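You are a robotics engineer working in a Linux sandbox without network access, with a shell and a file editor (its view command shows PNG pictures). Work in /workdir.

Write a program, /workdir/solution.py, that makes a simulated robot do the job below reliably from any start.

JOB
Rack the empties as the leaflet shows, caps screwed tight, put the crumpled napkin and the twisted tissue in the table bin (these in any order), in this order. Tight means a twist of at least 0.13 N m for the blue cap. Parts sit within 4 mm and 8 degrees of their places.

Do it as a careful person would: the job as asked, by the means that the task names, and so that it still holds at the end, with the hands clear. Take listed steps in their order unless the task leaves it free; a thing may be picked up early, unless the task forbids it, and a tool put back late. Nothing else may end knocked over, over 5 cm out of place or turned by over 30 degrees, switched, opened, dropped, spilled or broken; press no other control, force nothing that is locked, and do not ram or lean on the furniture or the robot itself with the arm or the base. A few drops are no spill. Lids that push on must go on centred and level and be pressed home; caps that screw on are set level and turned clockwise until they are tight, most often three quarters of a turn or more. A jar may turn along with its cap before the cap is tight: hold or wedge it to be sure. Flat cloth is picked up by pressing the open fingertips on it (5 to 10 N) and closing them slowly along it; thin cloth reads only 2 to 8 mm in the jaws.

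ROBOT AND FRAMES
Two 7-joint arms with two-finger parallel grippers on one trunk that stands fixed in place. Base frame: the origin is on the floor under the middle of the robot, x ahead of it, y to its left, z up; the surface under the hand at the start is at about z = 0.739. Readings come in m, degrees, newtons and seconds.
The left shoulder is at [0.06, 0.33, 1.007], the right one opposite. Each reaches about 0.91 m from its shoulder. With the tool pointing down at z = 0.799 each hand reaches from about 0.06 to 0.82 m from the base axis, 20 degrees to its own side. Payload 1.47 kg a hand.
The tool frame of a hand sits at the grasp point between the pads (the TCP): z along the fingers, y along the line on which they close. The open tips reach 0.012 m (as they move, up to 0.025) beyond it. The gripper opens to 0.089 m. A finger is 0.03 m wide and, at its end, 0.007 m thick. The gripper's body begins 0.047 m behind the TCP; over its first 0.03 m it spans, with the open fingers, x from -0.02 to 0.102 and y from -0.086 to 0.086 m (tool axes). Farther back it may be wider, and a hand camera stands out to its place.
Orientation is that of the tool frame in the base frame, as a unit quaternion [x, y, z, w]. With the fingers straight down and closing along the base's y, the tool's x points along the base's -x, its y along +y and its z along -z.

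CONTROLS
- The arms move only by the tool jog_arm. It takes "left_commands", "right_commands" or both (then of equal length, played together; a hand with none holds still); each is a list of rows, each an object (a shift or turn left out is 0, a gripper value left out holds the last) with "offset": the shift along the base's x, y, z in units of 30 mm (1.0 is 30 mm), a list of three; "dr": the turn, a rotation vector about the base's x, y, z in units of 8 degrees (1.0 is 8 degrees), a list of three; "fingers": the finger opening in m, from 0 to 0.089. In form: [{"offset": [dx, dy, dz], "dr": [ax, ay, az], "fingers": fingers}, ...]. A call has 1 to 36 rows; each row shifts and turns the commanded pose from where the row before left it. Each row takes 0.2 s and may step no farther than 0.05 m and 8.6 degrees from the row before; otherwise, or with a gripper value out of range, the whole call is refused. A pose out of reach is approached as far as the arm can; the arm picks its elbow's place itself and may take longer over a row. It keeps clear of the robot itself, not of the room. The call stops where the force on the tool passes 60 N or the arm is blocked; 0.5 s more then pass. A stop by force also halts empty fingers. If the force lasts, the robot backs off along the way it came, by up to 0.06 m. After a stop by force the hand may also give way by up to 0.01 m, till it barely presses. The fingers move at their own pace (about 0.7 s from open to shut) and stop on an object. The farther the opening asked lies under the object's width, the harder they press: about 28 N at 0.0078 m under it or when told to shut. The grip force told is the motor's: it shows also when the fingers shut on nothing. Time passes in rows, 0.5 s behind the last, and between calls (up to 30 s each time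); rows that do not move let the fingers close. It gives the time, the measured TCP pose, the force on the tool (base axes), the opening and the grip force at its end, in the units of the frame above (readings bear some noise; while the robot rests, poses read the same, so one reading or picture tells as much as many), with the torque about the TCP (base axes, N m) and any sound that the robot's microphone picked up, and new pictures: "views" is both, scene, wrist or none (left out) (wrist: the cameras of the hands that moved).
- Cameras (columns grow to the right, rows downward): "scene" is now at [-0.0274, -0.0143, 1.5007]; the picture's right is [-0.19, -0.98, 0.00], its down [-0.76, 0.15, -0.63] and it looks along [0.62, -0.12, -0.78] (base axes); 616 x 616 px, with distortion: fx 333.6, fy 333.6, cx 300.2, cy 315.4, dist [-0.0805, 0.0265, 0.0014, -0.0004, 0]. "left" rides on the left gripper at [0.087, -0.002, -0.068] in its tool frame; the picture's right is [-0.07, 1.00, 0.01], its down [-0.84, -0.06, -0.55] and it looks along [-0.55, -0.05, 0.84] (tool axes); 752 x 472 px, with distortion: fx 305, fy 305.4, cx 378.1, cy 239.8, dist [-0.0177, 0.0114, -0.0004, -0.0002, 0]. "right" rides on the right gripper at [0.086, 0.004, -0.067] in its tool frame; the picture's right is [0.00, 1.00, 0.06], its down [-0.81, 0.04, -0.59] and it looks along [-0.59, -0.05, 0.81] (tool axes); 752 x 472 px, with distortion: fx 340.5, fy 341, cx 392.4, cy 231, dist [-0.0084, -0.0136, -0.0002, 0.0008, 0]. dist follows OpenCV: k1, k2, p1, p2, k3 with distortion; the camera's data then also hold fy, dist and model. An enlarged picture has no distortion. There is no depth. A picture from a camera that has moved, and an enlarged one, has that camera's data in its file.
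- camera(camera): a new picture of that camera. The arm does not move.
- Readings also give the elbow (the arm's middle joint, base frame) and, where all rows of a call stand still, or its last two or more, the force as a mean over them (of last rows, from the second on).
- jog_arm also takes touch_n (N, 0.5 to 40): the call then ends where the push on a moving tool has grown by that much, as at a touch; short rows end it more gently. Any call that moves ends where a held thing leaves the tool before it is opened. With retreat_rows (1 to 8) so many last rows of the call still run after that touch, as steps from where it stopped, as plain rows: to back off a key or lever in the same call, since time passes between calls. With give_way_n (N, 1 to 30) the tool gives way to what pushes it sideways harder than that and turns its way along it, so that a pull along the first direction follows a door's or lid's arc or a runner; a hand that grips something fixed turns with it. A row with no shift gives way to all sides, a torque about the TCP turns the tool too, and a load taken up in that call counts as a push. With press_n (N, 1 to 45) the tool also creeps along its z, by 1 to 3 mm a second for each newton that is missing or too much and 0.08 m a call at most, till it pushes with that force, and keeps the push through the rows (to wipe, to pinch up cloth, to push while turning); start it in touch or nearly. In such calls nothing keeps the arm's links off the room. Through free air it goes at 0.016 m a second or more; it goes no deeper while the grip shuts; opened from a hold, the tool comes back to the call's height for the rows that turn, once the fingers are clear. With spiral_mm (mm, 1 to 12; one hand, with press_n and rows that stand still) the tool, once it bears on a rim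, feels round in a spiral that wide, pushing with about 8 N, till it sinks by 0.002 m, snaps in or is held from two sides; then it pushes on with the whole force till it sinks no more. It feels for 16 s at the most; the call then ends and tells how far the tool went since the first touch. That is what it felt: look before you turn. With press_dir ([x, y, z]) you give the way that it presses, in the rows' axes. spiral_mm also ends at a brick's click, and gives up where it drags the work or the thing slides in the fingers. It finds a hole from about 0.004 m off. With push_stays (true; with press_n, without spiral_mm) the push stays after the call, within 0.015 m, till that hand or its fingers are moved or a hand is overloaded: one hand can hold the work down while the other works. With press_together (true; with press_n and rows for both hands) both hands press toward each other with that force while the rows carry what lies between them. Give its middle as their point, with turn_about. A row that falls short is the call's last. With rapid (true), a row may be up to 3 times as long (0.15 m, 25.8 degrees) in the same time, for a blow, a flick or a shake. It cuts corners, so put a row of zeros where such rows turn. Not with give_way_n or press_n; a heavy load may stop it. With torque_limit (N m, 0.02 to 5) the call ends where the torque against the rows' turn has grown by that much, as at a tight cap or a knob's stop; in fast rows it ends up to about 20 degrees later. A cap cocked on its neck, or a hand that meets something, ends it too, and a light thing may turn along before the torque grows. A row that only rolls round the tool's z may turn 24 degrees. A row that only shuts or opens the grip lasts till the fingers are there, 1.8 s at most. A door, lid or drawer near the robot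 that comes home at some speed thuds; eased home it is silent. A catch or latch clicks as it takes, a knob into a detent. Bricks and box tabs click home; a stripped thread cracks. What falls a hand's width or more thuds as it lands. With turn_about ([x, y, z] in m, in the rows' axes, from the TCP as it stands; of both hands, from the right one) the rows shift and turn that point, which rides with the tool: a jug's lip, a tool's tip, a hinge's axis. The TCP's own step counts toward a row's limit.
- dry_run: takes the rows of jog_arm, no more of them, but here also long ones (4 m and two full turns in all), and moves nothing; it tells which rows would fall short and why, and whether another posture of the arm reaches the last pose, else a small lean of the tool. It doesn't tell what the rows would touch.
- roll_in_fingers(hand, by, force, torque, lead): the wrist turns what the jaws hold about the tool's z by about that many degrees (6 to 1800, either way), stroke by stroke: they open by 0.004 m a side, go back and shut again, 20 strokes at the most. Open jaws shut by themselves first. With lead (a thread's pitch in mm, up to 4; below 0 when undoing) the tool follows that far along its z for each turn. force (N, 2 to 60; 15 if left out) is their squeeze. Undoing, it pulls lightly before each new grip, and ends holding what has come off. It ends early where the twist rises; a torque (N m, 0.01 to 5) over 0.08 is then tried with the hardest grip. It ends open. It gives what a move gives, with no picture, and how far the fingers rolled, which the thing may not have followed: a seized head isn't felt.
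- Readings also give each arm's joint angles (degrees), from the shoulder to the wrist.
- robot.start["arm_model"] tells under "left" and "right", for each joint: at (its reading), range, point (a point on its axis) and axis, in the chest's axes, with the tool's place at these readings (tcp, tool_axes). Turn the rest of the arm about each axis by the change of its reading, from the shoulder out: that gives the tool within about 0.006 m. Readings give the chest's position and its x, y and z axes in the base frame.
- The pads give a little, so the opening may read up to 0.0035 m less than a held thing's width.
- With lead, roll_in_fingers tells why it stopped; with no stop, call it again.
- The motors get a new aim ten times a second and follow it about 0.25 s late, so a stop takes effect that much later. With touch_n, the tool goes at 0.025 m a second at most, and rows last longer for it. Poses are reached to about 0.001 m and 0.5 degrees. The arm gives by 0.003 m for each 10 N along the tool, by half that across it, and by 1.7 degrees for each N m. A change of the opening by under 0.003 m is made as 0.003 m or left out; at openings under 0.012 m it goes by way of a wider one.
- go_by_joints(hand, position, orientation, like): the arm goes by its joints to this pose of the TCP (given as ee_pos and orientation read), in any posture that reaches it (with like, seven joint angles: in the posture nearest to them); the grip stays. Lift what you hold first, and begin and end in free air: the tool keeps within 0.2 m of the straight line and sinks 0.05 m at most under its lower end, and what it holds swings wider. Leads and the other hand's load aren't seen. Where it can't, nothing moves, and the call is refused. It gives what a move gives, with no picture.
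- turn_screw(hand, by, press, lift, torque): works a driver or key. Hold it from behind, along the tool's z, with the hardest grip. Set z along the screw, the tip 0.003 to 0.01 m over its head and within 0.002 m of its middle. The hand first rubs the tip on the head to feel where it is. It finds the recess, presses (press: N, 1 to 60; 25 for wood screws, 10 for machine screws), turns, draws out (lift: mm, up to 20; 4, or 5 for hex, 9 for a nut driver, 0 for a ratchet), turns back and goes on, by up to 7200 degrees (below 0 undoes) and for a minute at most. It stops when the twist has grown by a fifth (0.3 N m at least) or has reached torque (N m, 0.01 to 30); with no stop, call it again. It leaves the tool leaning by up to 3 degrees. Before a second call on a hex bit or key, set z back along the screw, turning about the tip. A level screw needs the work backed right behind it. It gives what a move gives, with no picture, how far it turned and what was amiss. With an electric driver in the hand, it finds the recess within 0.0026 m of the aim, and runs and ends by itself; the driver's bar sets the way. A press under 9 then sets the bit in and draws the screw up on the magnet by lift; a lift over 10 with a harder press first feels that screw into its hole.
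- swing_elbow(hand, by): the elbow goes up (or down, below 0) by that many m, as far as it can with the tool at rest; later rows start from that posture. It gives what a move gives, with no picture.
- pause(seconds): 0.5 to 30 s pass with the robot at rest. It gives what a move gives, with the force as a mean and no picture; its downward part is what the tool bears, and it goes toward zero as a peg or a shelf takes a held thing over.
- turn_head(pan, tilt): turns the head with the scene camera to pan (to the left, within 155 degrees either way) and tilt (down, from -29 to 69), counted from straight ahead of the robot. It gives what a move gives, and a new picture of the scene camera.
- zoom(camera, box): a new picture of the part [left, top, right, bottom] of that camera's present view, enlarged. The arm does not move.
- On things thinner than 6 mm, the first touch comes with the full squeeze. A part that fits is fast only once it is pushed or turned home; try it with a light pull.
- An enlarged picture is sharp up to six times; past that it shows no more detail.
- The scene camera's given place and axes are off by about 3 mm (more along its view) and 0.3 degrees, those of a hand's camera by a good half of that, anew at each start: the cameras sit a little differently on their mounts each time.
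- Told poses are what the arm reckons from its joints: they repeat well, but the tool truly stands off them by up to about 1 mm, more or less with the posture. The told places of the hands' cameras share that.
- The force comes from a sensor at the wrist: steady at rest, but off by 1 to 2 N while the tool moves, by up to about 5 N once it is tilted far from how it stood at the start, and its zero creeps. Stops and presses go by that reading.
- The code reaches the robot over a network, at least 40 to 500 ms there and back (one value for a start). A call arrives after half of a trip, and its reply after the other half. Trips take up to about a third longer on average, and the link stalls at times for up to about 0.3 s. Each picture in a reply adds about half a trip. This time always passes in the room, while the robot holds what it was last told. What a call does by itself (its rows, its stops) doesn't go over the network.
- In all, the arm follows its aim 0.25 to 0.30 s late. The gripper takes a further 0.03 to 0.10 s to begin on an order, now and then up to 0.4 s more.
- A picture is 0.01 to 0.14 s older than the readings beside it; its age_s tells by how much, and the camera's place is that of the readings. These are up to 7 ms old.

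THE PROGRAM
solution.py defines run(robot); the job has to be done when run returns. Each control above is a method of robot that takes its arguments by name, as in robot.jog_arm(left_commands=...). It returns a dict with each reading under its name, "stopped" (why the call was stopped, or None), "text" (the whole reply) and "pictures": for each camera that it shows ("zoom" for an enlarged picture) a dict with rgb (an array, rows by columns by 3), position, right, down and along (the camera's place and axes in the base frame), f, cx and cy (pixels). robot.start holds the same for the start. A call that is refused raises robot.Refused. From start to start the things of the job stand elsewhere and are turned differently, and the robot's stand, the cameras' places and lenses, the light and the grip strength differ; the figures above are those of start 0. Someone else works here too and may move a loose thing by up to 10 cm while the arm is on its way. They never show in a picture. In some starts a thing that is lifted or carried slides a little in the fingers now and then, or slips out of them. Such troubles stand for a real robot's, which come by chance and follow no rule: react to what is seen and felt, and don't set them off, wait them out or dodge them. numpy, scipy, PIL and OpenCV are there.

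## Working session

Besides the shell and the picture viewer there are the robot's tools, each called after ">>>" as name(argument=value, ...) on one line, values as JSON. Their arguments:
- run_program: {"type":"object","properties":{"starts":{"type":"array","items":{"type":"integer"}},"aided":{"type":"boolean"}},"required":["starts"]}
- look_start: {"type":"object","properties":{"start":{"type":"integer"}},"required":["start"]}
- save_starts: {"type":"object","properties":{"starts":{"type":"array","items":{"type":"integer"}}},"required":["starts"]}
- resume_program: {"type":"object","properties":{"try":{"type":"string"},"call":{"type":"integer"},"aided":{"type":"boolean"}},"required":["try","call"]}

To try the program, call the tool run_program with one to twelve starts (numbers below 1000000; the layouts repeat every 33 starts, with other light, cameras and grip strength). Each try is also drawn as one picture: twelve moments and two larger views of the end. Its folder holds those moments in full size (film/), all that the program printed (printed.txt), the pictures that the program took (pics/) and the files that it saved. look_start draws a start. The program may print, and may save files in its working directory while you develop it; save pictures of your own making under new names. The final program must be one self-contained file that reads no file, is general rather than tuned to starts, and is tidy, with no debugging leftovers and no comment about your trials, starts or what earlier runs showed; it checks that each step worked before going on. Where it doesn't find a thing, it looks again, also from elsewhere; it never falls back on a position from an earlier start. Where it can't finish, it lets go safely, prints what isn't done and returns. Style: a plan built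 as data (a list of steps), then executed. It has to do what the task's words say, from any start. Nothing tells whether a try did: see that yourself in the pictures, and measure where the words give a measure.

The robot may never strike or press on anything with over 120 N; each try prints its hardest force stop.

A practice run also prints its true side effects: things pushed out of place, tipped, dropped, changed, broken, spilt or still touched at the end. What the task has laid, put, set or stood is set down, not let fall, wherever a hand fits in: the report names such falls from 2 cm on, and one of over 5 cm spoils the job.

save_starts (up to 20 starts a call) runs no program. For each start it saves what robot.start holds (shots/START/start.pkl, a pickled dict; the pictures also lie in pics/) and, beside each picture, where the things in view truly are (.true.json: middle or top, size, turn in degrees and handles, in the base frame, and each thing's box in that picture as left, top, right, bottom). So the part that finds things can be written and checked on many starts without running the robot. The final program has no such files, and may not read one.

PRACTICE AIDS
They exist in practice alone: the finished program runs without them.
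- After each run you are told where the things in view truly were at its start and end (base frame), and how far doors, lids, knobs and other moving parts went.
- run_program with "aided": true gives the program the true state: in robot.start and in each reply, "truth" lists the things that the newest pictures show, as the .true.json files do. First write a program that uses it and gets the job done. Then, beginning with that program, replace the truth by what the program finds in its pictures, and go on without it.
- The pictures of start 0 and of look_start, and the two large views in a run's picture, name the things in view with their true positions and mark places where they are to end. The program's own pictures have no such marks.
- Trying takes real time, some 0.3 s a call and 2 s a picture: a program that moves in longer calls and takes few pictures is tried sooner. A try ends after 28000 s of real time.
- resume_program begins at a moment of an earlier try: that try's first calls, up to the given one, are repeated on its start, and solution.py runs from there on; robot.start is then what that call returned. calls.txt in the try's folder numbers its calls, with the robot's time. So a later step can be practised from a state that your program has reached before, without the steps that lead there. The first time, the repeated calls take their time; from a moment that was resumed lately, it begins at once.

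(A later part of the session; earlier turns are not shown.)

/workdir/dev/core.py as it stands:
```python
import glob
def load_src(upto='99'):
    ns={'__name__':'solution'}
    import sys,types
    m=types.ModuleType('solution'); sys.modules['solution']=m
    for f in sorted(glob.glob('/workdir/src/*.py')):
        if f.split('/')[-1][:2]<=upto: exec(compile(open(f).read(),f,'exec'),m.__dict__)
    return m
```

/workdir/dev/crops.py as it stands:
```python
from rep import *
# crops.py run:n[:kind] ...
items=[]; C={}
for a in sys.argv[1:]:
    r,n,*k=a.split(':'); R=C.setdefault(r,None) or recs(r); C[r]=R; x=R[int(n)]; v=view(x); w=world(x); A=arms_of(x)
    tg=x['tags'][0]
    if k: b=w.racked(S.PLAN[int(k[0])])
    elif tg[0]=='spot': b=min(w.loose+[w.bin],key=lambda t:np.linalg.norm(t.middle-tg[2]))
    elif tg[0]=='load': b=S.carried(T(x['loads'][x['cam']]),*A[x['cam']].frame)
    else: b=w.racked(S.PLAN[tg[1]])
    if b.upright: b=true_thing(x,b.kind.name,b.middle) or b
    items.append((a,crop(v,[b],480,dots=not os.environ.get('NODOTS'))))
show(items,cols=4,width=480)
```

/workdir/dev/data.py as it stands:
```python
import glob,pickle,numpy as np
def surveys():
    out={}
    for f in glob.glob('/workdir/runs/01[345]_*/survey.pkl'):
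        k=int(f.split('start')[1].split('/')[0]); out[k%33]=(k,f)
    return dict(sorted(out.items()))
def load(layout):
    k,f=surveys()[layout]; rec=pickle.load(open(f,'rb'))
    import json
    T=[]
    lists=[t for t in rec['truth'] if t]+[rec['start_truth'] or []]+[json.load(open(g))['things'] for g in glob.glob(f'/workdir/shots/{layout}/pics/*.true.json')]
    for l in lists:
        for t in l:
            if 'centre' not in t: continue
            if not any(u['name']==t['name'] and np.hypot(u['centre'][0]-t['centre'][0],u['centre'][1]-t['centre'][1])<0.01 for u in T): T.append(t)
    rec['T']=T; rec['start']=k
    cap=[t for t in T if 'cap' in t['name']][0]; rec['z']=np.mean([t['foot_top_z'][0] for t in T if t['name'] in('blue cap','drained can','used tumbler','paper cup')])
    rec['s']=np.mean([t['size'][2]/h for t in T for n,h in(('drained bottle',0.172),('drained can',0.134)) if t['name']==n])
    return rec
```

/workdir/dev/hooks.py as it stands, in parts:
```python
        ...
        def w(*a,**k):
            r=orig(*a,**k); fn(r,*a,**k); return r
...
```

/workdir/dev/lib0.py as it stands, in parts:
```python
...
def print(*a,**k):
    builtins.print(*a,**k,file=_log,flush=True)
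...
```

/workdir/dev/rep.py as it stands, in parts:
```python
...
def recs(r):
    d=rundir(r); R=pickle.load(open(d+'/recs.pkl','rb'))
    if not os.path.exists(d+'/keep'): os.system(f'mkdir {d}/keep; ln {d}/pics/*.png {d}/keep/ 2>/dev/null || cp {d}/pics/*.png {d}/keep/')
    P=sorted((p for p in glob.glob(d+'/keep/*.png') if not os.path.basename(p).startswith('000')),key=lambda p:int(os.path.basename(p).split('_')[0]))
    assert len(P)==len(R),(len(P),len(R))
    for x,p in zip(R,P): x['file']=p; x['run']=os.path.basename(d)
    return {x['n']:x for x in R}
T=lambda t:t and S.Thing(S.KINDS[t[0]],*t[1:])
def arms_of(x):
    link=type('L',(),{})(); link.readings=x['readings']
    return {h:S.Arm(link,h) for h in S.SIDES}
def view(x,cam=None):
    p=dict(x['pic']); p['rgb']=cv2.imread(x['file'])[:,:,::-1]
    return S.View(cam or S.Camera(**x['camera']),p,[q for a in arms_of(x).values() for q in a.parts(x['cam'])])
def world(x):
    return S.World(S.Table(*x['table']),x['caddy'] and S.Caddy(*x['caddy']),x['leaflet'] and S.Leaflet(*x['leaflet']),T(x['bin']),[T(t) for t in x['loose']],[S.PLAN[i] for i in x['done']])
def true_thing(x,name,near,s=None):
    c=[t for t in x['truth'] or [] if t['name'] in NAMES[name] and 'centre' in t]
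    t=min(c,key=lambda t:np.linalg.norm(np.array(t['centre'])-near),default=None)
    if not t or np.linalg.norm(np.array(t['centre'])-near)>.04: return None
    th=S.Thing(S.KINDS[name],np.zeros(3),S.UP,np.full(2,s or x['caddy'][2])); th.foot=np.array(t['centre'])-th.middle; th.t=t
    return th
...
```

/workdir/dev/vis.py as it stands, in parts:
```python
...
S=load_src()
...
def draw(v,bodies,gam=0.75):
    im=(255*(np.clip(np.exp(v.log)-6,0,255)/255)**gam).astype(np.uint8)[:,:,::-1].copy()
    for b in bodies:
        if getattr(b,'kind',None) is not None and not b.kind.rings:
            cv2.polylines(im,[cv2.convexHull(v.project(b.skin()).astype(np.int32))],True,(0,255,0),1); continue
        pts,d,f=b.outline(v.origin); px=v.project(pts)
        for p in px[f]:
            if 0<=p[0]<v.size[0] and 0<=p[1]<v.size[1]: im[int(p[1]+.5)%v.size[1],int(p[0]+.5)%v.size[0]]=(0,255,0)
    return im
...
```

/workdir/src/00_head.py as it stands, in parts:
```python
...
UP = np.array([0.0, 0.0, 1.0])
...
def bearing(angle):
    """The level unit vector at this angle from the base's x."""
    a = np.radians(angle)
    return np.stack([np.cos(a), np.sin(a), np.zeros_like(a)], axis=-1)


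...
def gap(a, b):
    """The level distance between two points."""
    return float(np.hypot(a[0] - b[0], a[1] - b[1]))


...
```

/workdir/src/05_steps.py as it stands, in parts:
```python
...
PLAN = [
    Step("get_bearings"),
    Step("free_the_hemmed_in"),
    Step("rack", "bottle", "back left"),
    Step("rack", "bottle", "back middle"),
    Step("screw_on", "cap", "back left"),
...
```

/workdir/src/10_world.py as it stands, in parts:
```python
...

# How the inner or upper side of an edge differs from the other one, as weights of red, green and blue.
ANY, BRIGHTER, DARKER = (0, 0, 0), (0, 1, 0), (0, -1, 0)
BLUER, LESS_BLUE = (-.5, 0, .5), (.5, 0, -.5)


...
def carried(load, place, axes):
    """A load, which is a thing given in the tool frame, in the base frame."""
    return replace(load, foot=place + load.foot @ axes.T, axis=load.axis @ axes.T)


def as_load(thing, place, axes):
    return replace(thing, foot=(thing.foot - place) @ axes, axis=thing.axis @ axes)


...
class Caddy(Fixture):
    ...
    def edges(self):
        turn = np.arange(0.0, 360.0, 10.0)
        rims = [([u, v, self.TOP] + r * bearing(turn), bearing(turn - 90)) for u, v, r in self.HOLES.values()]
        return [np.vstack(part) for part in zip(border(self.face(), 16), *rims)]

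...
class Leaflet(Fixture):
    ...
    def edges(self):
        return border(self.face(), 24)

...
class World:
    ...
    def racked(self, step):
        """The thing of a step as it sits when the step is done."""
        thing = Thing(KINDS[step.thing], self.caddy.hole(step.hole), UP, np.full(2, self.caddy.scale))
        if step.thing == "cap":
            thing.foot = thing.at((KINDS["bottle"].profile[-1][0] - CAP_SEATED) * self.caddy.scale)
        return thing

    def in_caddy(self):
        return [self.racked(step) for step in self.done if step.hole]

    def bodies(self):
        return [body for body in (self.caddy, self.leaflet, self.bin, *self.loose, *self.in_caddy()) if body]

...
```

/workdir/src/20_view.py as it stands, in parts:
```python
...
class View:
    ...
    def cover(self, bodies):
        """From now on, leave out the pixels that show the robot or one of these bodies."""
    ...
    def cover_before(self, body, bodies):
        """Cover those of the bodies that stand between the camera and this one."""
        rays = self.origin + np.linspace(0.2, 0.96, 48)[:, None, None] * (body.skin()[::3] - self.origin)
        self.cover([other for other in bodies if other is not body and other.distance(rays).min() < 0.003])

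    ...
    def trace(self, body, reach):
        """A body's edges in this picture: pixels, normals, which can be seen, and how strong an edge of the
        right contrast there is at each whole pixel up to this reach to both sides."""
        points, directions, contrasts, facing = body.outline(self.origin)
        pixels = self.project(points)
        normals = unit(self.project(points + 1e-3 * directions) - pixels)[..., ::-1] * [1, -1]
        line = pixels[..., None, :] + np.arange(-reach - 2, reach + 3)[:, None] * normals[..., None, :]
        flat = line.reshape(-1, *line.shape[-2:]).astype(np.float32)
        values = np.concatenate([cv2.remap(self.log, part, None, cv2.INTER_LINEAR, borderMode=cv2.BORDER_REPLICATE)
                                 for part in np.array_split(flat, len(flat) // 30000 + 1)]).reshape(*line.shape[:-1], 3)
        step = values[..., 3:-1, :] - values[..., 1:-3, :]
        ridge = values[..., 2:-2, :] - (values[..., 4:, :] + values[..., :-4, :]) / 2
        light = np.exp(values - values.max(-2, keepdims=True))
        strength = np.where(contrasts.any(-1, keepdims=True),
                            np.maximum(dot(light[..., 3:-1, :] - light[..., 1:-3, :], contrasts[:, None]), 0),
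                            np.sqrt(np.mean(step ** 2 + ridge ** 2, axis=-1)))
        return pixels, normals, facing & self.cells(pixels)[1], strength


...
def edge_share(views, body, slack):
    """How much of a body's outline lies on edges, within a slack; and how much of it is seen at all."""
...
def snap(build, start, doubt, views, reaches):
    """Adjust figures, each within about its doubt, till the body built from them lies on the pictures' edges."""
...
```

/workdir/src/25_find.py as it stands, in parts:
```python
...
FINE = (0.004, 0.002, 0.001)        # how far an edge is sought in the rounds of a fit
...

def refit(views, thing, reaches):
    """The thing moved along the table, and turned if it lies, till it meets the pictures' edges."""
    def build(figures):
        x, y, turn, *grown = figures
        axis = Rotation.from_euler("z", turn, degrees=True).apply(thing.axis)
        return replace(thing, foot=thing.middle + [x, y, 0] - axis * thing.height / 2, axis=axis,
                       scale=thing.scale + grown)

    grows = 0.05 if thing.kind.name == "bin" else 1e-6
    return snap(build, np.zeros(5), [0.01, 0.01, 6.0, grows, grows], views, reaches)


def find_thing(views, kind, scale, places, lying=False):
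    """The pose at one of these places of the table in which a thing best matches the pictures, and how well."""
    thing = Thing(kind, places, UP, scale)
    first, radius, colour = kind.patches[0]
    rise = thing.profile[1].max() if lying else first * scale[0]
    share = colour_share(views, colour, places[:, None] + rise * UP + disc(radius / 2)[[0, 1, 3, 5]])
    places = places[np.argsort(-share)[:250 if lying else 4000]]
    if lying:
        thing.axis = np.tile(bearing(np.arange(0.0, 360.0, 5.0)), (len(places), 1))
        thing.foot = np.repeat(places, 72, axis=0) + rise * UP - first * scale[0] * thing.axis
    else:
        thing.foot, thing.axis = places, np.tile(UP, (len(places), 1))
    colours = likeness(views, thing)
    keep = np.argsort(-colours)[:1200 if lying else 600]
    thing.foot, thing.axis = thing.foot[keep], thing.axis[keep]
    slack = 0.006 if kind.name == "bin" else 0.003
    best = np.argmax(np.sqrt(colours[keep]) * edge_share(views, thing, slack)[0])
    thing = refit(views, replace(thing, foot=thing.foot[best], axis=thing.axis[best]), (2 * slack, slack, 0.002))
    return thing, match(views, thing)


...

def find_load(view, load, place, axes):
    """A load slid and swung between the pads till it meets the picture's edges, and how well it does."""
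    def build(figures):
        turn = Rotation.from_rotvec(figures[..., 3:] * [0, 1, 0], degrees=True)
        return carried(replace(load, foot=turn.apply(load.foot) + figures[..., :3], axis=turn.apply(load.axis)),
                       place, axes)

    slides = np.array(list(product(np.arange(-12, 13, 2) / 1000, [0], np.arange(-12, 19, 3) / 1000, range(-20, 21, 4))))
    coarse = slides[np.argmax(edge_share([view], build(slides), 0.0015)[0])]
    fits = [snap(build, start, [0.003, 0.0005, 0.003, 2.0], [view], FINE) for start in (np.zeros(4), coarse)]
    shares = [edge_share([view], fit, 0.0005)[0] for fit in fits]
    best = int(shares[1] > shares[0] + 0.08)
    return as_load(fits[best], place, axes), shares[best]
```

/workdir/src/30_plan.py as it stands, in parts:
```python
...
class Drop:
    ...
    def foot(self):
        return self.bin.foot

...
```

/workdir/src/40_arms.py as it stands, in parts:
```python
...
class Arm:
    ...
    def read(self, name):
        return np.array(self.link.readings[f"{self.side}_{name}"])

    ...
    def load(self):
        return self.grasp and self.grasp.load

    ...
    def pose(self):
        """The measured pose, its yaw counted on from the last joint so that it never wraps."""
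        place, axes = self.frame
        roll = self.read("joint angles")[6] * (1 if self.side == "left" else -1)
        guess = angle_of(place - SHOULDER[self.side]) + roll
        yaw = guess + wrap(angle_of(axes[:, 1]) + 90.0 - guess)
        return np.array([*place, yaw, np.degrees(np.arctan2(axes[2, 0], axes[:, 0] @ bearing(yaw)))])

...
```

```bash
cd /workdir && sed -i 's/pts,d,f=b.outline(v.origin); px=v.project(pts)/pts,d,_,f=b.outline(v.origin); px=v.project(pts); f=np.broadcast_to(f,len(px))/' dev/vis.py && cat > dev/ed.py <<'EOF'
def sub(path, old, new):
    path='/workdir/'+path; s=open(path).read(); assert s.count(old)==1,(path,s.count(old),old[:70]); open(path,'w').write(s.replace(old,new))
def span(path, start, end, new):
    path='/workdir/'+path; s=open(path).read(); assert s.count(start)==1,(path,s.count(start),start[:70]); a=s.index(start); b=s.index(end,a+1) if end else len(s); open(path,'w').write(s[:a]+new+s[b:])
EOF
cd dev && python3 - <<'EOF'
from ed import *
p='src/25_find.py'
span(p,'def refit','def find_thing','''def shifted(thing, figures):
    """A thing moved by x and y and turned on the table, by one set of these figures or many."""
    axis = Rotation.from_rotvec(figures[..., 2:3] * UP, degrees=True).apply(thing.axis)
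    return replace(thing, foot=thing.middle + figures[..., :3] * [1, 1, 0] - axis * thing.height / 2, axis=axis)


def refit(views, thing, reaches):
    """The thing moved along the table, and turned if it lies, till it meets the pictures' edges."""
    grows = 0.05 if thing.kind.name == "bin" and len(views) > 1 else 1e-6
    return snap(lambda figures: replace(shifted(thing, figures), scale=thing.scale + figures[3:]),
                np.zeros(5), [0.01, 0.01, 6.0, grows, grows], views, reaches)


def find_near(views, thing, spread):
    """A thing where its edges are best seen within this spread of where it was, and how well they are."""
    steps = np.arange(-spread, spread + 0.001, 0.002)
    moves = np.array(list(product(steps, steps, range(-8, 9, 4) if thing.toppled else [0])))
    best = moves[np.argmax(edge_share(views, shifted(thing, moves), 0.001)[0])]
    thing = refit(views, shifted(thing, best), FINE[1:])
    return thing, edge_share(views, thing, 0.0005)[0]


''')
span(p,'def find_load',None,'''def find_load(view, load, place, axes):
    """A load slid and swung between the pads till it meets the picture's edges, and how well it does."""
    def build(figures):
        turn = Rotation.from_rotvec(figures[..., [3, 4, 4]] * [1, 1, 0], degrees=True)
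        return carried(replace(load, foot=turn.apply(load.foot) + figures[..., :3], axis=turn.apply(load.axis)),
                       place, axes)

    slides = np.array(list(product(np.arange(-12, 13, 2) / 1000, [0], np.arange(-12, 19, 3) / 1000,
                                   [0], range(-21, 22, 3))))
    coarse = slides[np.argmax(edge_share([view], build(slides), 0.001)[0])]
    fits = [snap(build, start, [0.003, 0.0005, 0.003, 1.0, 2.0], [view], FINE) for start in (np.zeros(5), coarse)]
    shares = [edge_share([view], fit, 0.0005)[0] for fit in fits]
    best = int(shares[1] > shares[0] + 0.08)
    return as_load(fits[best], place, axes), shares[best]


''')
EOF
cat > t_close.py <<'EOF'
from rep import *
from collections import defaultdict
runs=[a for a in sys.argv[1:] if a[0]=='0']; kinds=[a for a in sys.argv[1:] if a[0]!='0']
rng=np.random.default_rng(0); out=defaultdict(list); V=os.environ.get('V')
for r in runs:
    R=recs(r)
    for n,x in R.items():
        if not x['truth'] or x['zoom'] or x['cam']=='scene' or 'tags' not in x: continue
        v=None; w=world(x); A=arms_of(x); a=A[x['cam']]; L=T(x['loads'][x['cam']]); cases=[]
        for tg in x['tags']:
            if tg[0]=='spot' and tg[1]!='paper':
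                b=min(w.loose+[w.bin],key=lambda t:np.linalg.norm(t.middle-tg[2])); cases.append(('spot' if b.upright else 'lying',b))
            if tg[0]=='sits': cases.append(('sits',w.racked(S.PLAN[tg[1]])))
            if tg[0]=='load':
                b=S.carried(L,*a.frame); cases.append(('load' if abs(L.foot[0]*L.axis[0]+L.foot[2]*L.axis[2])>.8*L.height or L.kind.name!='bottle' else 'loadL',b))
                for o in w.in_caddy():
                    if L.kind.name=='cap' and o.kind.name=='bottle' and S.gap(o.foot,b.foot)<.01: cases.append(('neck',o))
        for what,b in cases:
            k=b.kind.name
            if kinds and k not in kinds: continue
            t=true_thing(x,k,b.middle)
            if not t: continue
            v=v or view(x); neg=0; others=[o for o in w.bodies() if not(isinstance(o,S.Thing) and S.gap(o.middle,b.middle)<.02)]+([S.carried(L,*a.frame)] if L and what[:4]!='load' else [])
            if what in('sits','neck'): others=[o for o in others if o is not w.caddy]
            if what[:4]=='load':
                v.cover([]); f,q=S.find_load(v,L,*a.frame); f=S.carried(f,*a.frame)
            else:
                v.cover_before(b,others); sp=.006 if what in('sits','neck') else .024
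                f,q=S.find_near([v],S.shifted(b,np.array([*rng.uniform(-sp/2,sp/2,2),0])),sp)
                for d in S.bearing(np.arange(0,360,90)+w.caddy.yaw)*(.088 if what=='sits' else .05) if what!='neck' else ():
                    g=S.shifted(b,d)
                    if any(isinstance(o,S.Thing) and S.gap(o.middle,g.middle)<.04 for o in others): continue
                    v.cover_before(g,others); neg=max(neg,S.find_near([v],g,sp)[1])
            d=f.middle-t.t['centre']; yaw=a.pose[3]; e=np.array([d@S.bearing(yaw),d@S.bearing(yaw-90),d[2]])*1000
            tl=np.degrees(np.arccos(np.clip(f.axis[2],-1,1)))-t.t['tilt']
            out[k,what].append((*e,tl,q,neg,f'{r}:{n}'))
for key in sorted(out):
    E=np.array([o[:6] for o in out[key]]); tags=[o[6] for o in out[key]]; dev=np.linalg.norm((E-E.mean(0))[:,:3],axis=1)
    print(f'{key[0]:6} {key[1]:5} n={len(E):3} mean',np.round(E.mean(0)[:4],1),'sd',np.round(E.std(0)[:4],1),f'worst {dev.max():.1f} {tags[dev.argmax()]} q {E[:,4].min():.2f} {tags[E[:,4].argmin()]} med {np.median(E[:,4]):.2f} neg {E[:,5].max():.2f}')
    if V:
        for o in out[key]: print('    ',o[6],np.round(o[:4],1),np.round(o[4:6],2))
EOF
time python3 t_close.py 017_start0 018_start0 018_start35 018_start9
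```

```text
bin    spot  n=  4 mean [1.5 0.  1.4 0. ] sd [2.9 1.4 0.6 0. ] worst 5.1 018_start0:490 q 0.70 018_start0:508 med 0.74 neg 0.55
bottle load  n= 40 mean [-0.6  0.4 -1.4  0.3] sd [1.8 0.8 2.3 0.9] worst 8.7 018_start35:141 q 0.28 018_start35:190 med 0.42 neg 0.00
bottle loadL n= 55 mean [ 0.1  0.  12.8  1.6] sd [ 1.6  0.4 15.   2.3] worst 34.0 018_start35:274 q 0.28 018_start35:334 med 0.40 neg 0.00
bottle lying n= 14 mean [ 6.9  0.7  3.3 -2. ] sd [13.8  1.9  0.5  0. ] worst 34.6 018_start9:120 q 0.20 018_start9:127 med 0.44 neg 0.47
bottle neck  n= 10 mean [-0.4  0.4  0.9  0. ] sd [3.  0.9 0.4 0. ] worst 9.0 018_start9:271 q 0.28 018_start9:271 med 0.36 neg 0.00
bottle sits  n=  6 mean [0.7 0.1 0.8 0. ] sd [0.5 0.8 0.4 0. ] worst 1.4 018_start9:203 q 0.29 018_start35:253 med 0.49 neg 0.36
bottle spot  n= 25 mean [ 5.7  3.4 -0.5  0. ] sd [11.1 10.5  2.2  0. ] worst 37.7 017_start0:146 q 0.17 017_start0:132 med 0.50 neg 0.33
can    load  n=  3 mean [-0.1  0.3 -0.4 -0.4] sd [0.2 0.2 0.2 0.2] worst 0.5 018_start0:226 q 0.79 018_start0:233 med 0.82 neg 0.00
can    sits  n=  1 mean [0.4 1.3 0.1 0. ] sd [0. 0. 0. 0.] worst 0.0 018_start0:236 q 0.84 018_start0:236 med 0.84 neg 0.38
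can    spot  n=  8 mean [1.4 0.5 0.5 0. ] sd [0.7 0.2 0.3 0. ] worst 1.7 018_start0:223 q 0.84 018_start0:219 med 0.86 neg 0.42
cap    load  n= 35 mean [1.3 0.  3.2 0.7] sd [1.1 0.3 1.8 4.6] worst 4.6 018_start0:193 q 0.76 018_start0:141 med 0.81 neg 0.00
cap    sits  n=  4 mean [0.1 0.1 0.7 0. ] sd [0.3 0.7 0.6 0. ] worst 1.1 018_start9:421 q 0.77 018_start9:421 med 0.82 neg 0.57
cap    spot  n= 10 mean [0.4 0.  0.4 0. ] sd [0.6 0.4 0.3 0. ] worst 1.5 018_start9:265 q 0.74 018_start9:265 med 0.81 neg 0.53
cup    load  n= 10 mean [-1.4  0.   1.8  1. ] sd [1.7 0.5 2.4 0.5] worst 4.1 018_start0:314 q 0.73 018_start0:315 med 0.83 neg 0.00
cup    sits  n=  1 mean [-1.5 -0.1 -0.2  0. ] sd [0. 0. 0. 0.] worst 0.0 018_start0:473 q 0.89 018_start0:473 med 0.89 neg 0.22
cup    spot  n= 10 mean [-1.2  0.1 -0.3  0. ] sd [0.5 0.2 0.  0. ] worst 1.3 018_start0:311 q 0.76 018_start0:387 med 0.86 neg 0.38
glass  load  n=  6 mean [-0.4 -0.2  1.   0.8] sd [0.5 0.3 0.5 0.7] worst 0.9 018_start0:262 q 0.59 018_start0:297 med 0.71 neg 0.00
glass  sits  n=  2 mean [-0.6 -0.7 -0.1  0. ] sd [0.1 0.6 0.  0. ] worst 0.6 018_start0:274 q 0.71 018_start0:300 med 0.77 neg 0.39
glass  spot  n=  5 mean [-0.7  0.5 -0.2  0. ] sd [0.6 0.7 0.  0. ] worst 1.2 018_start0:280 q 0.64 018_start0:285 med 0.77 neg 0.32
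real	2m15.174s
user	2m5.523s
sys	0m12.742s
```

```bash
cd /workdir/dev && python3 crops.py 018_start0:60 018_start0:71 018_start35:57 018_start9:271:1 018_start0:85 018_start9:120 018_start9:162 018_start35:274
```

```text
Traceback (most recent call last):
  File "/workdir/dev/crops.py", line 7, in <module>
    if k: b=w.racked(S.PLAN[int(k[0])])
            ~~~~~~~~^^^^^^^^^^^^^^^^^^^
  File "/workdir/src/10_world.py", line 282, in racked
    thing = Thing(KINDS[step.thing], self.caddy.hole(step.hole), UP, np.full(2, self.caddy.scale))
                  ~~~~~^^^^^^^^^^^^
KeyError: None
```

View /workdir/out/a.png

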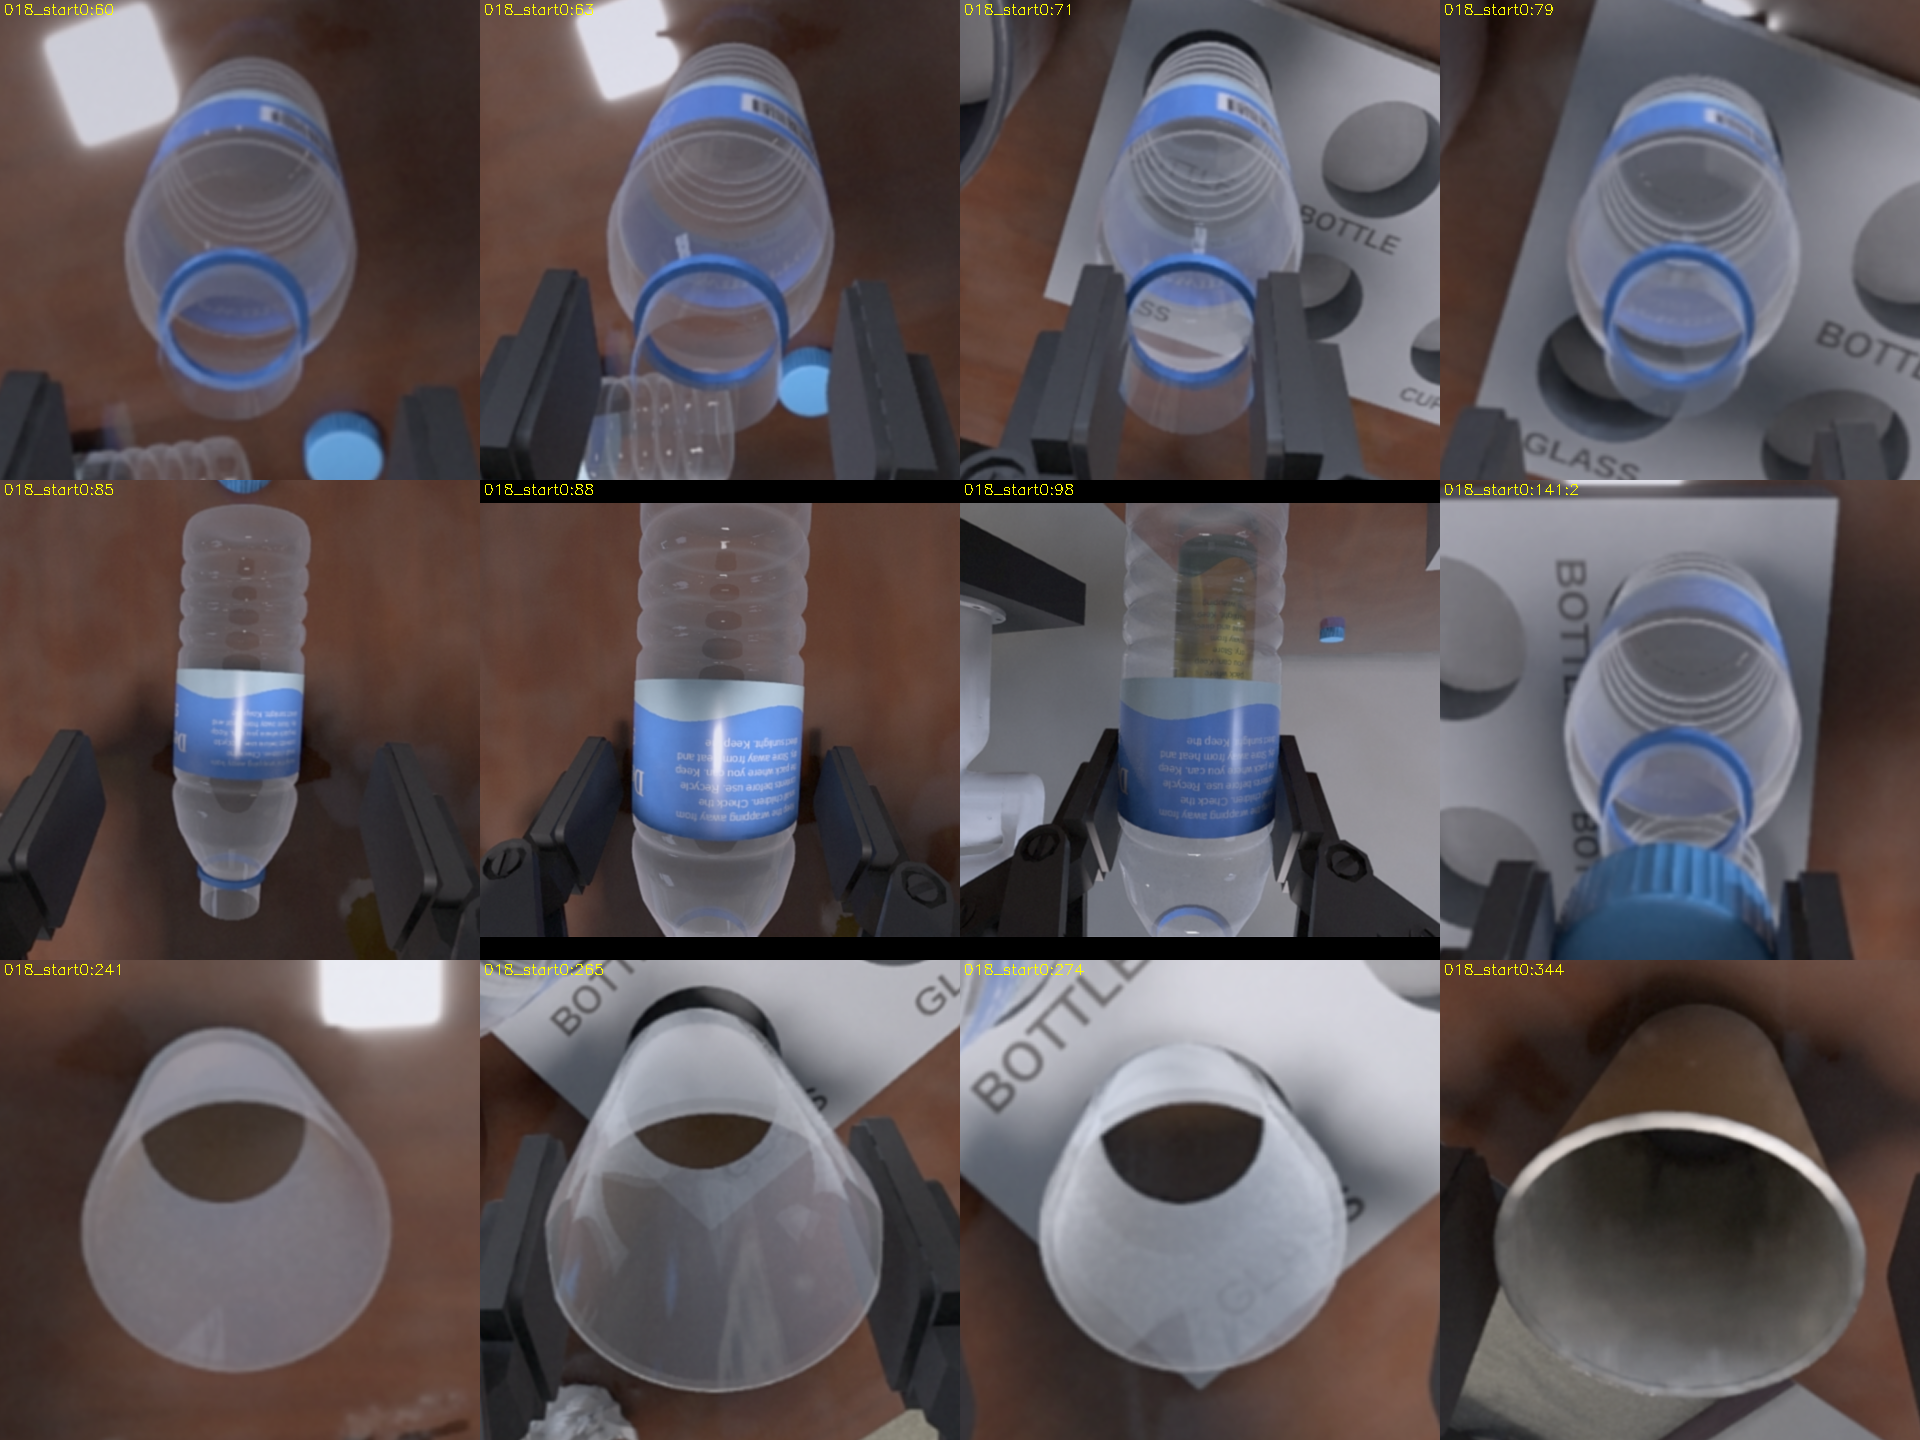

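```bash
cd /workdir/dev && rm -f ../out/a.png; python3 crops.py 018_start0:60 018_start0:71 018_start35:57 018_start9:271:3 018_start0:85 018_start9:120 018_start9:162 018_start35:274
```

```text
(no output)
```

View /workdir/out/a.png

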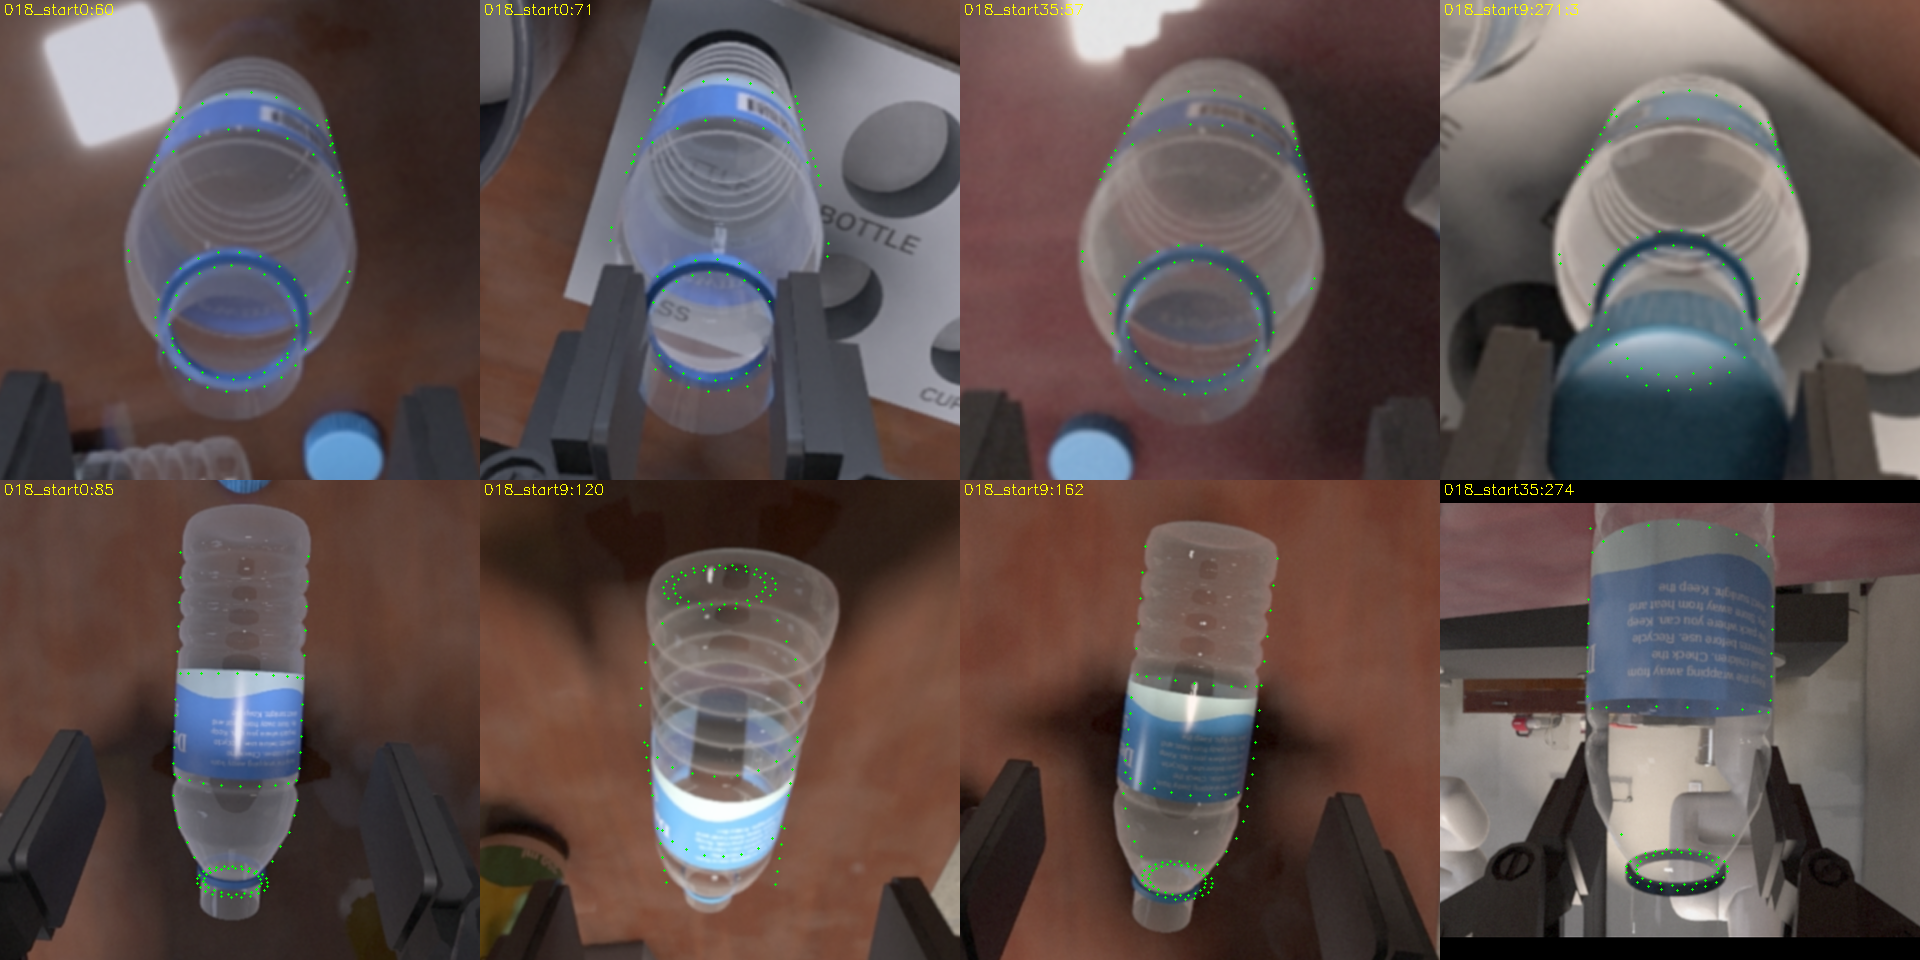

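```bash
cd /workdir/dev && python3 - <<'EOF'
from ed import *
sub('src/10_world.py','''# How the inner or upper side of an edge differs from the other one, as weights of red, green and blue.
ANY, BRIGHTER, DARKER = (0, 0, 0), (0, 1, 0), (0, -1, 0)
BLUER, LESS_BLUE = (-.5, 0, .5), (.5, 0, -.5)
''','''# How the inner or upper side of an edge differs from the other one, in brightness and in blueness.
ANY, BRIGHTER, BLUER, LESS_BLUE = (0, 0), (1, 0), (0, 1), (0, -1)
''')
span('src/20_view.py','        light = np.exp(values - values.max','        return pixels, normals, facing','''        light = np.exp(values[..., 1] - values[..., 1].max(-1, keepdims=True))
        signed = contrasts[:, :1] * (light[..., 3:-1] - light[..., 1:-3]) + contrasts[:, 1:] * (step @ [-1, 0, 1])
        strength = np.where(contrasts.any(-1, keepdims=True), np.maximum(signed, 0),
                            np.sqrt(np.mean(step ** 2 + ridge ** 2, axis=-1)))
''')
import data,numpy as np
for L in range(0,20,2):
    r=data.load(L)
    for t in r['T']:
        if 'bottle' in t['name'] and t['tilt']>45: print(L,round(r['s'],3),t['tilt'],t['size'],round((t['centre'][2]-r['z'])/r['s'],4),np.round(np.array(t['foot_top_z'])-r['z'],4),[k for k in t if k not in('name','tilt','size','centre','foot_top_z')])
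EOF
python3 t_close.py 018_start0 018_start35 018_start9 bottle
```

```text
0 1.006 92 [0.056, 0.056, 0.173] 0.0258 [-0.011  0.063] ['yaw']
2 0.994 92 [0.056, 0.056, 0.171] 0.0262 [-0.011  0.063] ['yaw']
4 1.0 92 [0.056, 0.056, 0.172] 0.026 [-0.012  0.063] ['yaw']
6 0.948 92 [0.053, 0.053, 0.163] 0.0253 [-0.011  0.059] ['yaw']
8 1.069 92 [0.06, 0.06, 0.184] 0.0253 [-0.012  0.067] ['yaw']
10 0.971 92 [0.054, 0.054, 0.167] 0.0247 [-0.011  0.06 ] ['yaw']
12 1.075 92 [0.06, 0.06, 0.185] 0.0251 [-0.012  0.067] ['yaw']
14 0.981 92 [0.055, 0.055, 0.169] 0.0255 [-0.011  0.061] ['yaw']
16 1.004 92 [0.056, 0.056, 0.173] 0.0259 [-0.011  0.063] ['yaw']
18 0.929 92 [0.052, 0.052, 0.16] 0.0258 [-0.01   0.058] ['yaw']
bottle load  n= 37 mean [-4.6  0.2 -2.8  2.9] sd [10.3  0.7  3.   6.5] worst 28.8 018_start35:123 q 0.61 018_start35:178 med 0.69 neg 0.00
bottle loadL n= 55 mean [-0.2 -0.1 12.   2.2] sd [ 1.3  0.4 16.6  2.6] worst 33.0 018_start35:277 q 0.35 018_start35:308 med 0.55 neg 0.00
bottle lying n= 14 mean [ 7.7  0.4  3.3 -2. ] sd [10.4  1.6  0.5  0. ] worst 18.8 018_start9:120 q 0.30 018_start9:98 med 0.58 neg 0.58
bottle neck  n= 10 mean [0.7 0.5 0.9 0. ] sd [0.5 0.8 0.4 0. ] worst 2.3 018_start9:218 q 0.60 018_start9:271 med 0.67 neg 0.00
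bottle sits  n=  5 mean [0.7 0.1 0.7 0. ] sd [0.4 0.9 0.4 0. ] worst 1.5 018_start9:203 q 0.69 018_start35:253 med 0.76 neg 0.33
bottle spot  n= 18 mean [0.6 0.1 0.6 0. ] sd [0.5 0.6 0.4 0. ] worst 1.5 018_start9:55 q 0.77 018_start35:117 med 0.80 neg 0.30
```

```bash
cd /workdir && sed -n '/^\[253\]/,/^\[300\]/p' runs/018_start35/log.txt | cut -c1-140 | head -24; sed -n '/^\[258\]/,/^\[276\]/p' runs/018_start35/moves.txt | grep -v camera | cut -c1-150 | grep "F \["
```

```text
[253]   sits True q=0.23 off [-0.1 -0.8 0.0] model err[-0.2 -0.3 0.4] tilt 0/0.0
[253] >> Done: rack bottle (back left)
[253]   transfer right bottle tilt -55.0 pick(0.482 -0.436 0.778 -119 35) -> Stand(0.519 -0.319 0.744)
[259]   spot bottle q=0.58 err[1.9 3.0 2.6] tilt 92/90.0 moved [1.3 0.0 0.0]
[264]   spot bottle q=0.59 err[2.8 4.9 2.6] tilt 92/90.0 moved [0.9 1.9 -0.0]
[265]   grip 49.9 -> 52.5 5.6N
[267]   load bottle q=0.58 err[2.6 4.0 -0.4] tilt 92/89.9 dfoot [-2.9 0.1 2.7]
[270]   load bottle q=0.69 err[-4.8 0.4 2.5] tilt 2/3.1 dfoot [-1.1 0.1 2.9]
[273]   down short 34.1
[274]   load bottle q=0.63 err[-8.2 1.3 19.0] tilt 2/18.7 dfoot [25.2 0.2 -11.5]
[277]   load bottle q=0.62 err[-7.3 1.2 16.6] tilt 2/16.4 dfoot [27.2 0.1 -6.9]
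[279]   down short 32.1
[280]   load bottle q=0.63 err[-4.6 1.5 15.4] tilt 2/17.0 dfoot [27.7 0.0 -10.9]
[283]   load bottle q=0.61 err[-9.0 2.2 17.6] tilt 1/17.0 dfoot [23.6 0.1 -7.9]
[287]   down short 30.3
[288]   load bottle q=0.61 err[-4.3 0.4 13.0] tilt 1/13.9 dfoot [23.8 -0.0 -7.3]
[289] >> rack bottle (back middle): it does not go all the way down
[290]   load bottle q=0.57 err[-3.5 0.6 13.2] tilt 1/11.2 dfoot [22.3 -0.2 -4.1]
[292]   load bottle q=0.60 err[-7.0 1.0 14.6] tilt 1/10.8 dfoot [19.7 -0.3 -1.3]
[293]   down short 25.8
[294]   load bottle q=0.53 err[-1.7 0.3 30.1] tilt 1/0.9 dfoot [1.4 0.1 -1.6]
[297]   load bottle q=0.72 err[-3.7 1.1 10.7] tilt 1/6.5 dfoot [21.1 -0.1 4.0]
[301]   down short 24.5
[302]   load bottle q=0.72 err[-3.3 0.1 9.5] tilt 0/6.6 dfoot [19.9 -0.1 2.8]
[258] 422.6 r 9r  (0.483 -0.436 0.857 -119 35) F [0.6, -0.1, 0.5] T [0.04, 0.03, -0.05] w 0.0736 0.0 q [-12, 15, 13, 119, -36, 70, 140]  
[260] 424.4 r 1r  (0.483 -0.436 0.859 -119 35) F [0.5, -0.2, 0.5] T [0.04, 0.03, -0.06] w 0.0736 0.1 q [-12, 15, 13, 119, -36, 70, 140]  
[261] 425.4 r 1r  (0.484 -0.436 0.859 -119 35) F [0.4, -0.3, 0.4] T [0.05, 0.01, -0.05] w 0.0736 0.1 q [-12, 16, 13, 119, -36, 70, 140]  
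[262] 426.4 r 1r  (0.484 -0.436 0.858 -119 35) F [0.5, -0.5, 0.4] T [0.08, 0.03, -0.07] w 0.0736 0.1 q [-12, 16, 13, 119, -35, 70, 140]  
[263] 430.4 r 16r {'touch_n': 4.0} (0.484 -0.436 0.778 -119 35) F [0.8, -0.1, 0.2] T [0.02, 0.06, -0.08] w 0.0736 0.1 q [-11, 25, 11, 120, -40, 61, 14
[265] 432.4 r 1r  (0.484 -0.436 0.778 -119 35) F [0.7, -0.1, 0.7] T [0.04, 0.05, -0.08] w 0.0525 5.6 q [-11, 25, 11, 120, -40, 61, 147]  
[266] 434.6 r 3r  (0.484 -0.436 0.857 -119 35) F [0.5, -0.1, -0.1] T [0.01, 0.03, -0.05] w 0.0525 5.8 q [-11, 16, 12, 119, -35, 70, 140]  
[268] 438.3 r 11r  (0.505 -0.378 0.878 -65 -10) F [0.8, -0.2, 0.1] T [0.03, 0.11, 0.01] w 0.0525 6.0 q [-22, 6, 12, 124, 8, 55, 50]  
[269] 441.4 r 11r  (0.525 -0.319 0.898 -10 -55) F [0.9, 0.0, -0.4] T [0.01, 0.12, -0.01] w 0.0525 5.9 q [-12, 57, 20, 52, -3, 127, 17]  
[271] 443.1 r 1r  (0.526 -0.321 0.897 -10 -55) F [0.8, 0.0, -0.3] T [0.0, 0.1, 0.0] w 0.0525 6.2 q [-12, 57, 20, 52, -3, 127, 17]  
[272] 444.1 r 1r  (0.526 -0.320 0.898 -10 -55) F [0.8, -0.2, -0.1] T [0.02, 0.08, -0.04] w 0.0525 6.0 q [-12, 57, 20, 52, -3, 127, 16]  
[273] 445.9 r 10r {'touch_n': 4.0} (0.525 -0.319 0.887 -10 -55) F [0.9, 0.2, -0.2] T [-0.02, 0.1, 0.02] w 0.0509 2.3 q [-12, 57, 20, 53, -4, 125, 17] 
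[275] 448.3 r 1r  (0.525 -0.320 0.913 -10 -55) F [1.0, -0.1, -0.3] T [0.01, 0.12, -0.02] w 0.0509 2.7 q [-12, 56, 20, 50, -3, 129, 17]  
[276] 449.4 r 1r  (0.526 -0.320 0.899 -10 -55) F [1.0, 0.2, -0.2] T [-0.01, 0.11, 0.01] w 0.0509 2.3 q [-12, 57, 20, 52, -3, 127, 17]  
```

```bash
cd /workdir && grep -h "stopped" runs/018_start35/moves.txt | sed 's/ F \[.*\] w / w /; s/q \[[^]]*\]//' | cut -c1-210 | sed -n '8,14p'; cd dev; python3 - <<'EOF'
from rep import *
R=recs('018_start35')
for n in (267,270,274,277,280,283,288,294,302):
    x=R[n]; a=arms_of(x)['right']; t=min((t for t in x['truth'] if t['name']=='drained bottle'),key=lambda t:np.linalg.norm(t['centre']-a.pose[:3])); print(n,t['centre'],t['tilt'],t['foot_top_z'],a.pose[:3]-t['centre'],a.opening)
EOF
```

```text
[193] 311.8 l 11r {'touch_n': 8.0} (0.671 -0.011 0.967 -30 9) w 0.0253 9.5  stopped in row 8 (left hand): the force on the tool changed by as much as was asked; the c 
[204] 327.9 l 7r {'touch_n': 3.0} (0.467 0.079 0.930 -30 8) w 0.0253 10.5  stopped in row 5 (left hand): the force on the tool changed by as much as was asked; the c 
[249] 403.7 l 7r {'touch_n': 3.0} (0.671 -0.011 0.932 -30 8) w 0.0253 8.6  stopped in row 7 (left hand): the force on the tool changed by as much as was asked; the c 
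[273] 445.9 r 10r {'touch_n': 4.0} (0.525 -0.319 0.887 -10 -55) w 0.0509 2.3  stopped in row 5 (right hand): the force on the tool changed by as much as was asked; the  
[279] 452.8 r 9r {'touch_n': 6.0} (0.525 -0.320 0.885 -10 -55) w 0.0509 2.3  stopped in row 5 (right hand): the force on the tool changed by as much as was asked; the  
[287] 461.2 r 10r {'touch_n': 8.0} (0.526 -0.320 0.883 -10 -55) w 0.0509 2.7  stopped in row 6 (right hand): the force on the tool changed by as much as was asked; the  
[293] 467.3 r 10r {'touch_n': 4.0} (0.526 -0.320 0.879 -10 -55) w 0.0509 2.7  stopped in row 6 (right hand): the force on the tool changed by as much as was asked; the  
267 [0.473, -0.455, 0.847] 92 [0.81, 0.885] [0.0112 0.0192 0.01  ] 0.0525
270 [0.516, -0.317, 0.876] 2 [0.789, 0.962] [ 0.0091 -0.0019  0.0216] 0.0525
274 [0.523, -0.319, 0.831] 2 [0.744, 0.918] [ 0.0022 -0.0002  0.0559] 0.0509
277 [0.524, -0.319, 0.842] 2 [0.755, 0.929] [ 0.0021 -0.0006  0.0568] 0.0509
280 [0.523, -0.32, 0.831] 2 [0.744, 0.917] [0.002  0.0005 0.0539] 0.0509
283 [0.524, -0.32, 0.844] 1 [0.758, 0.93] [0.0022 0.0004 0.0545] 0.0509
288 [0.523, -0.319, 0.834] 1 [0.748, 0.92] [ 0.0028 -0.0008  0.0491] 0.0509
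294 [0.522, -0.319, 0.83] 1 [0.744, 0.916] [ 0.0038 -0.0005  0.0486] 0.0509
302 [0.522, -0.318, 0.831] 0 [0.746, 0.917] [ 0.0036 -0.0011  0.0463] 0.0509
```

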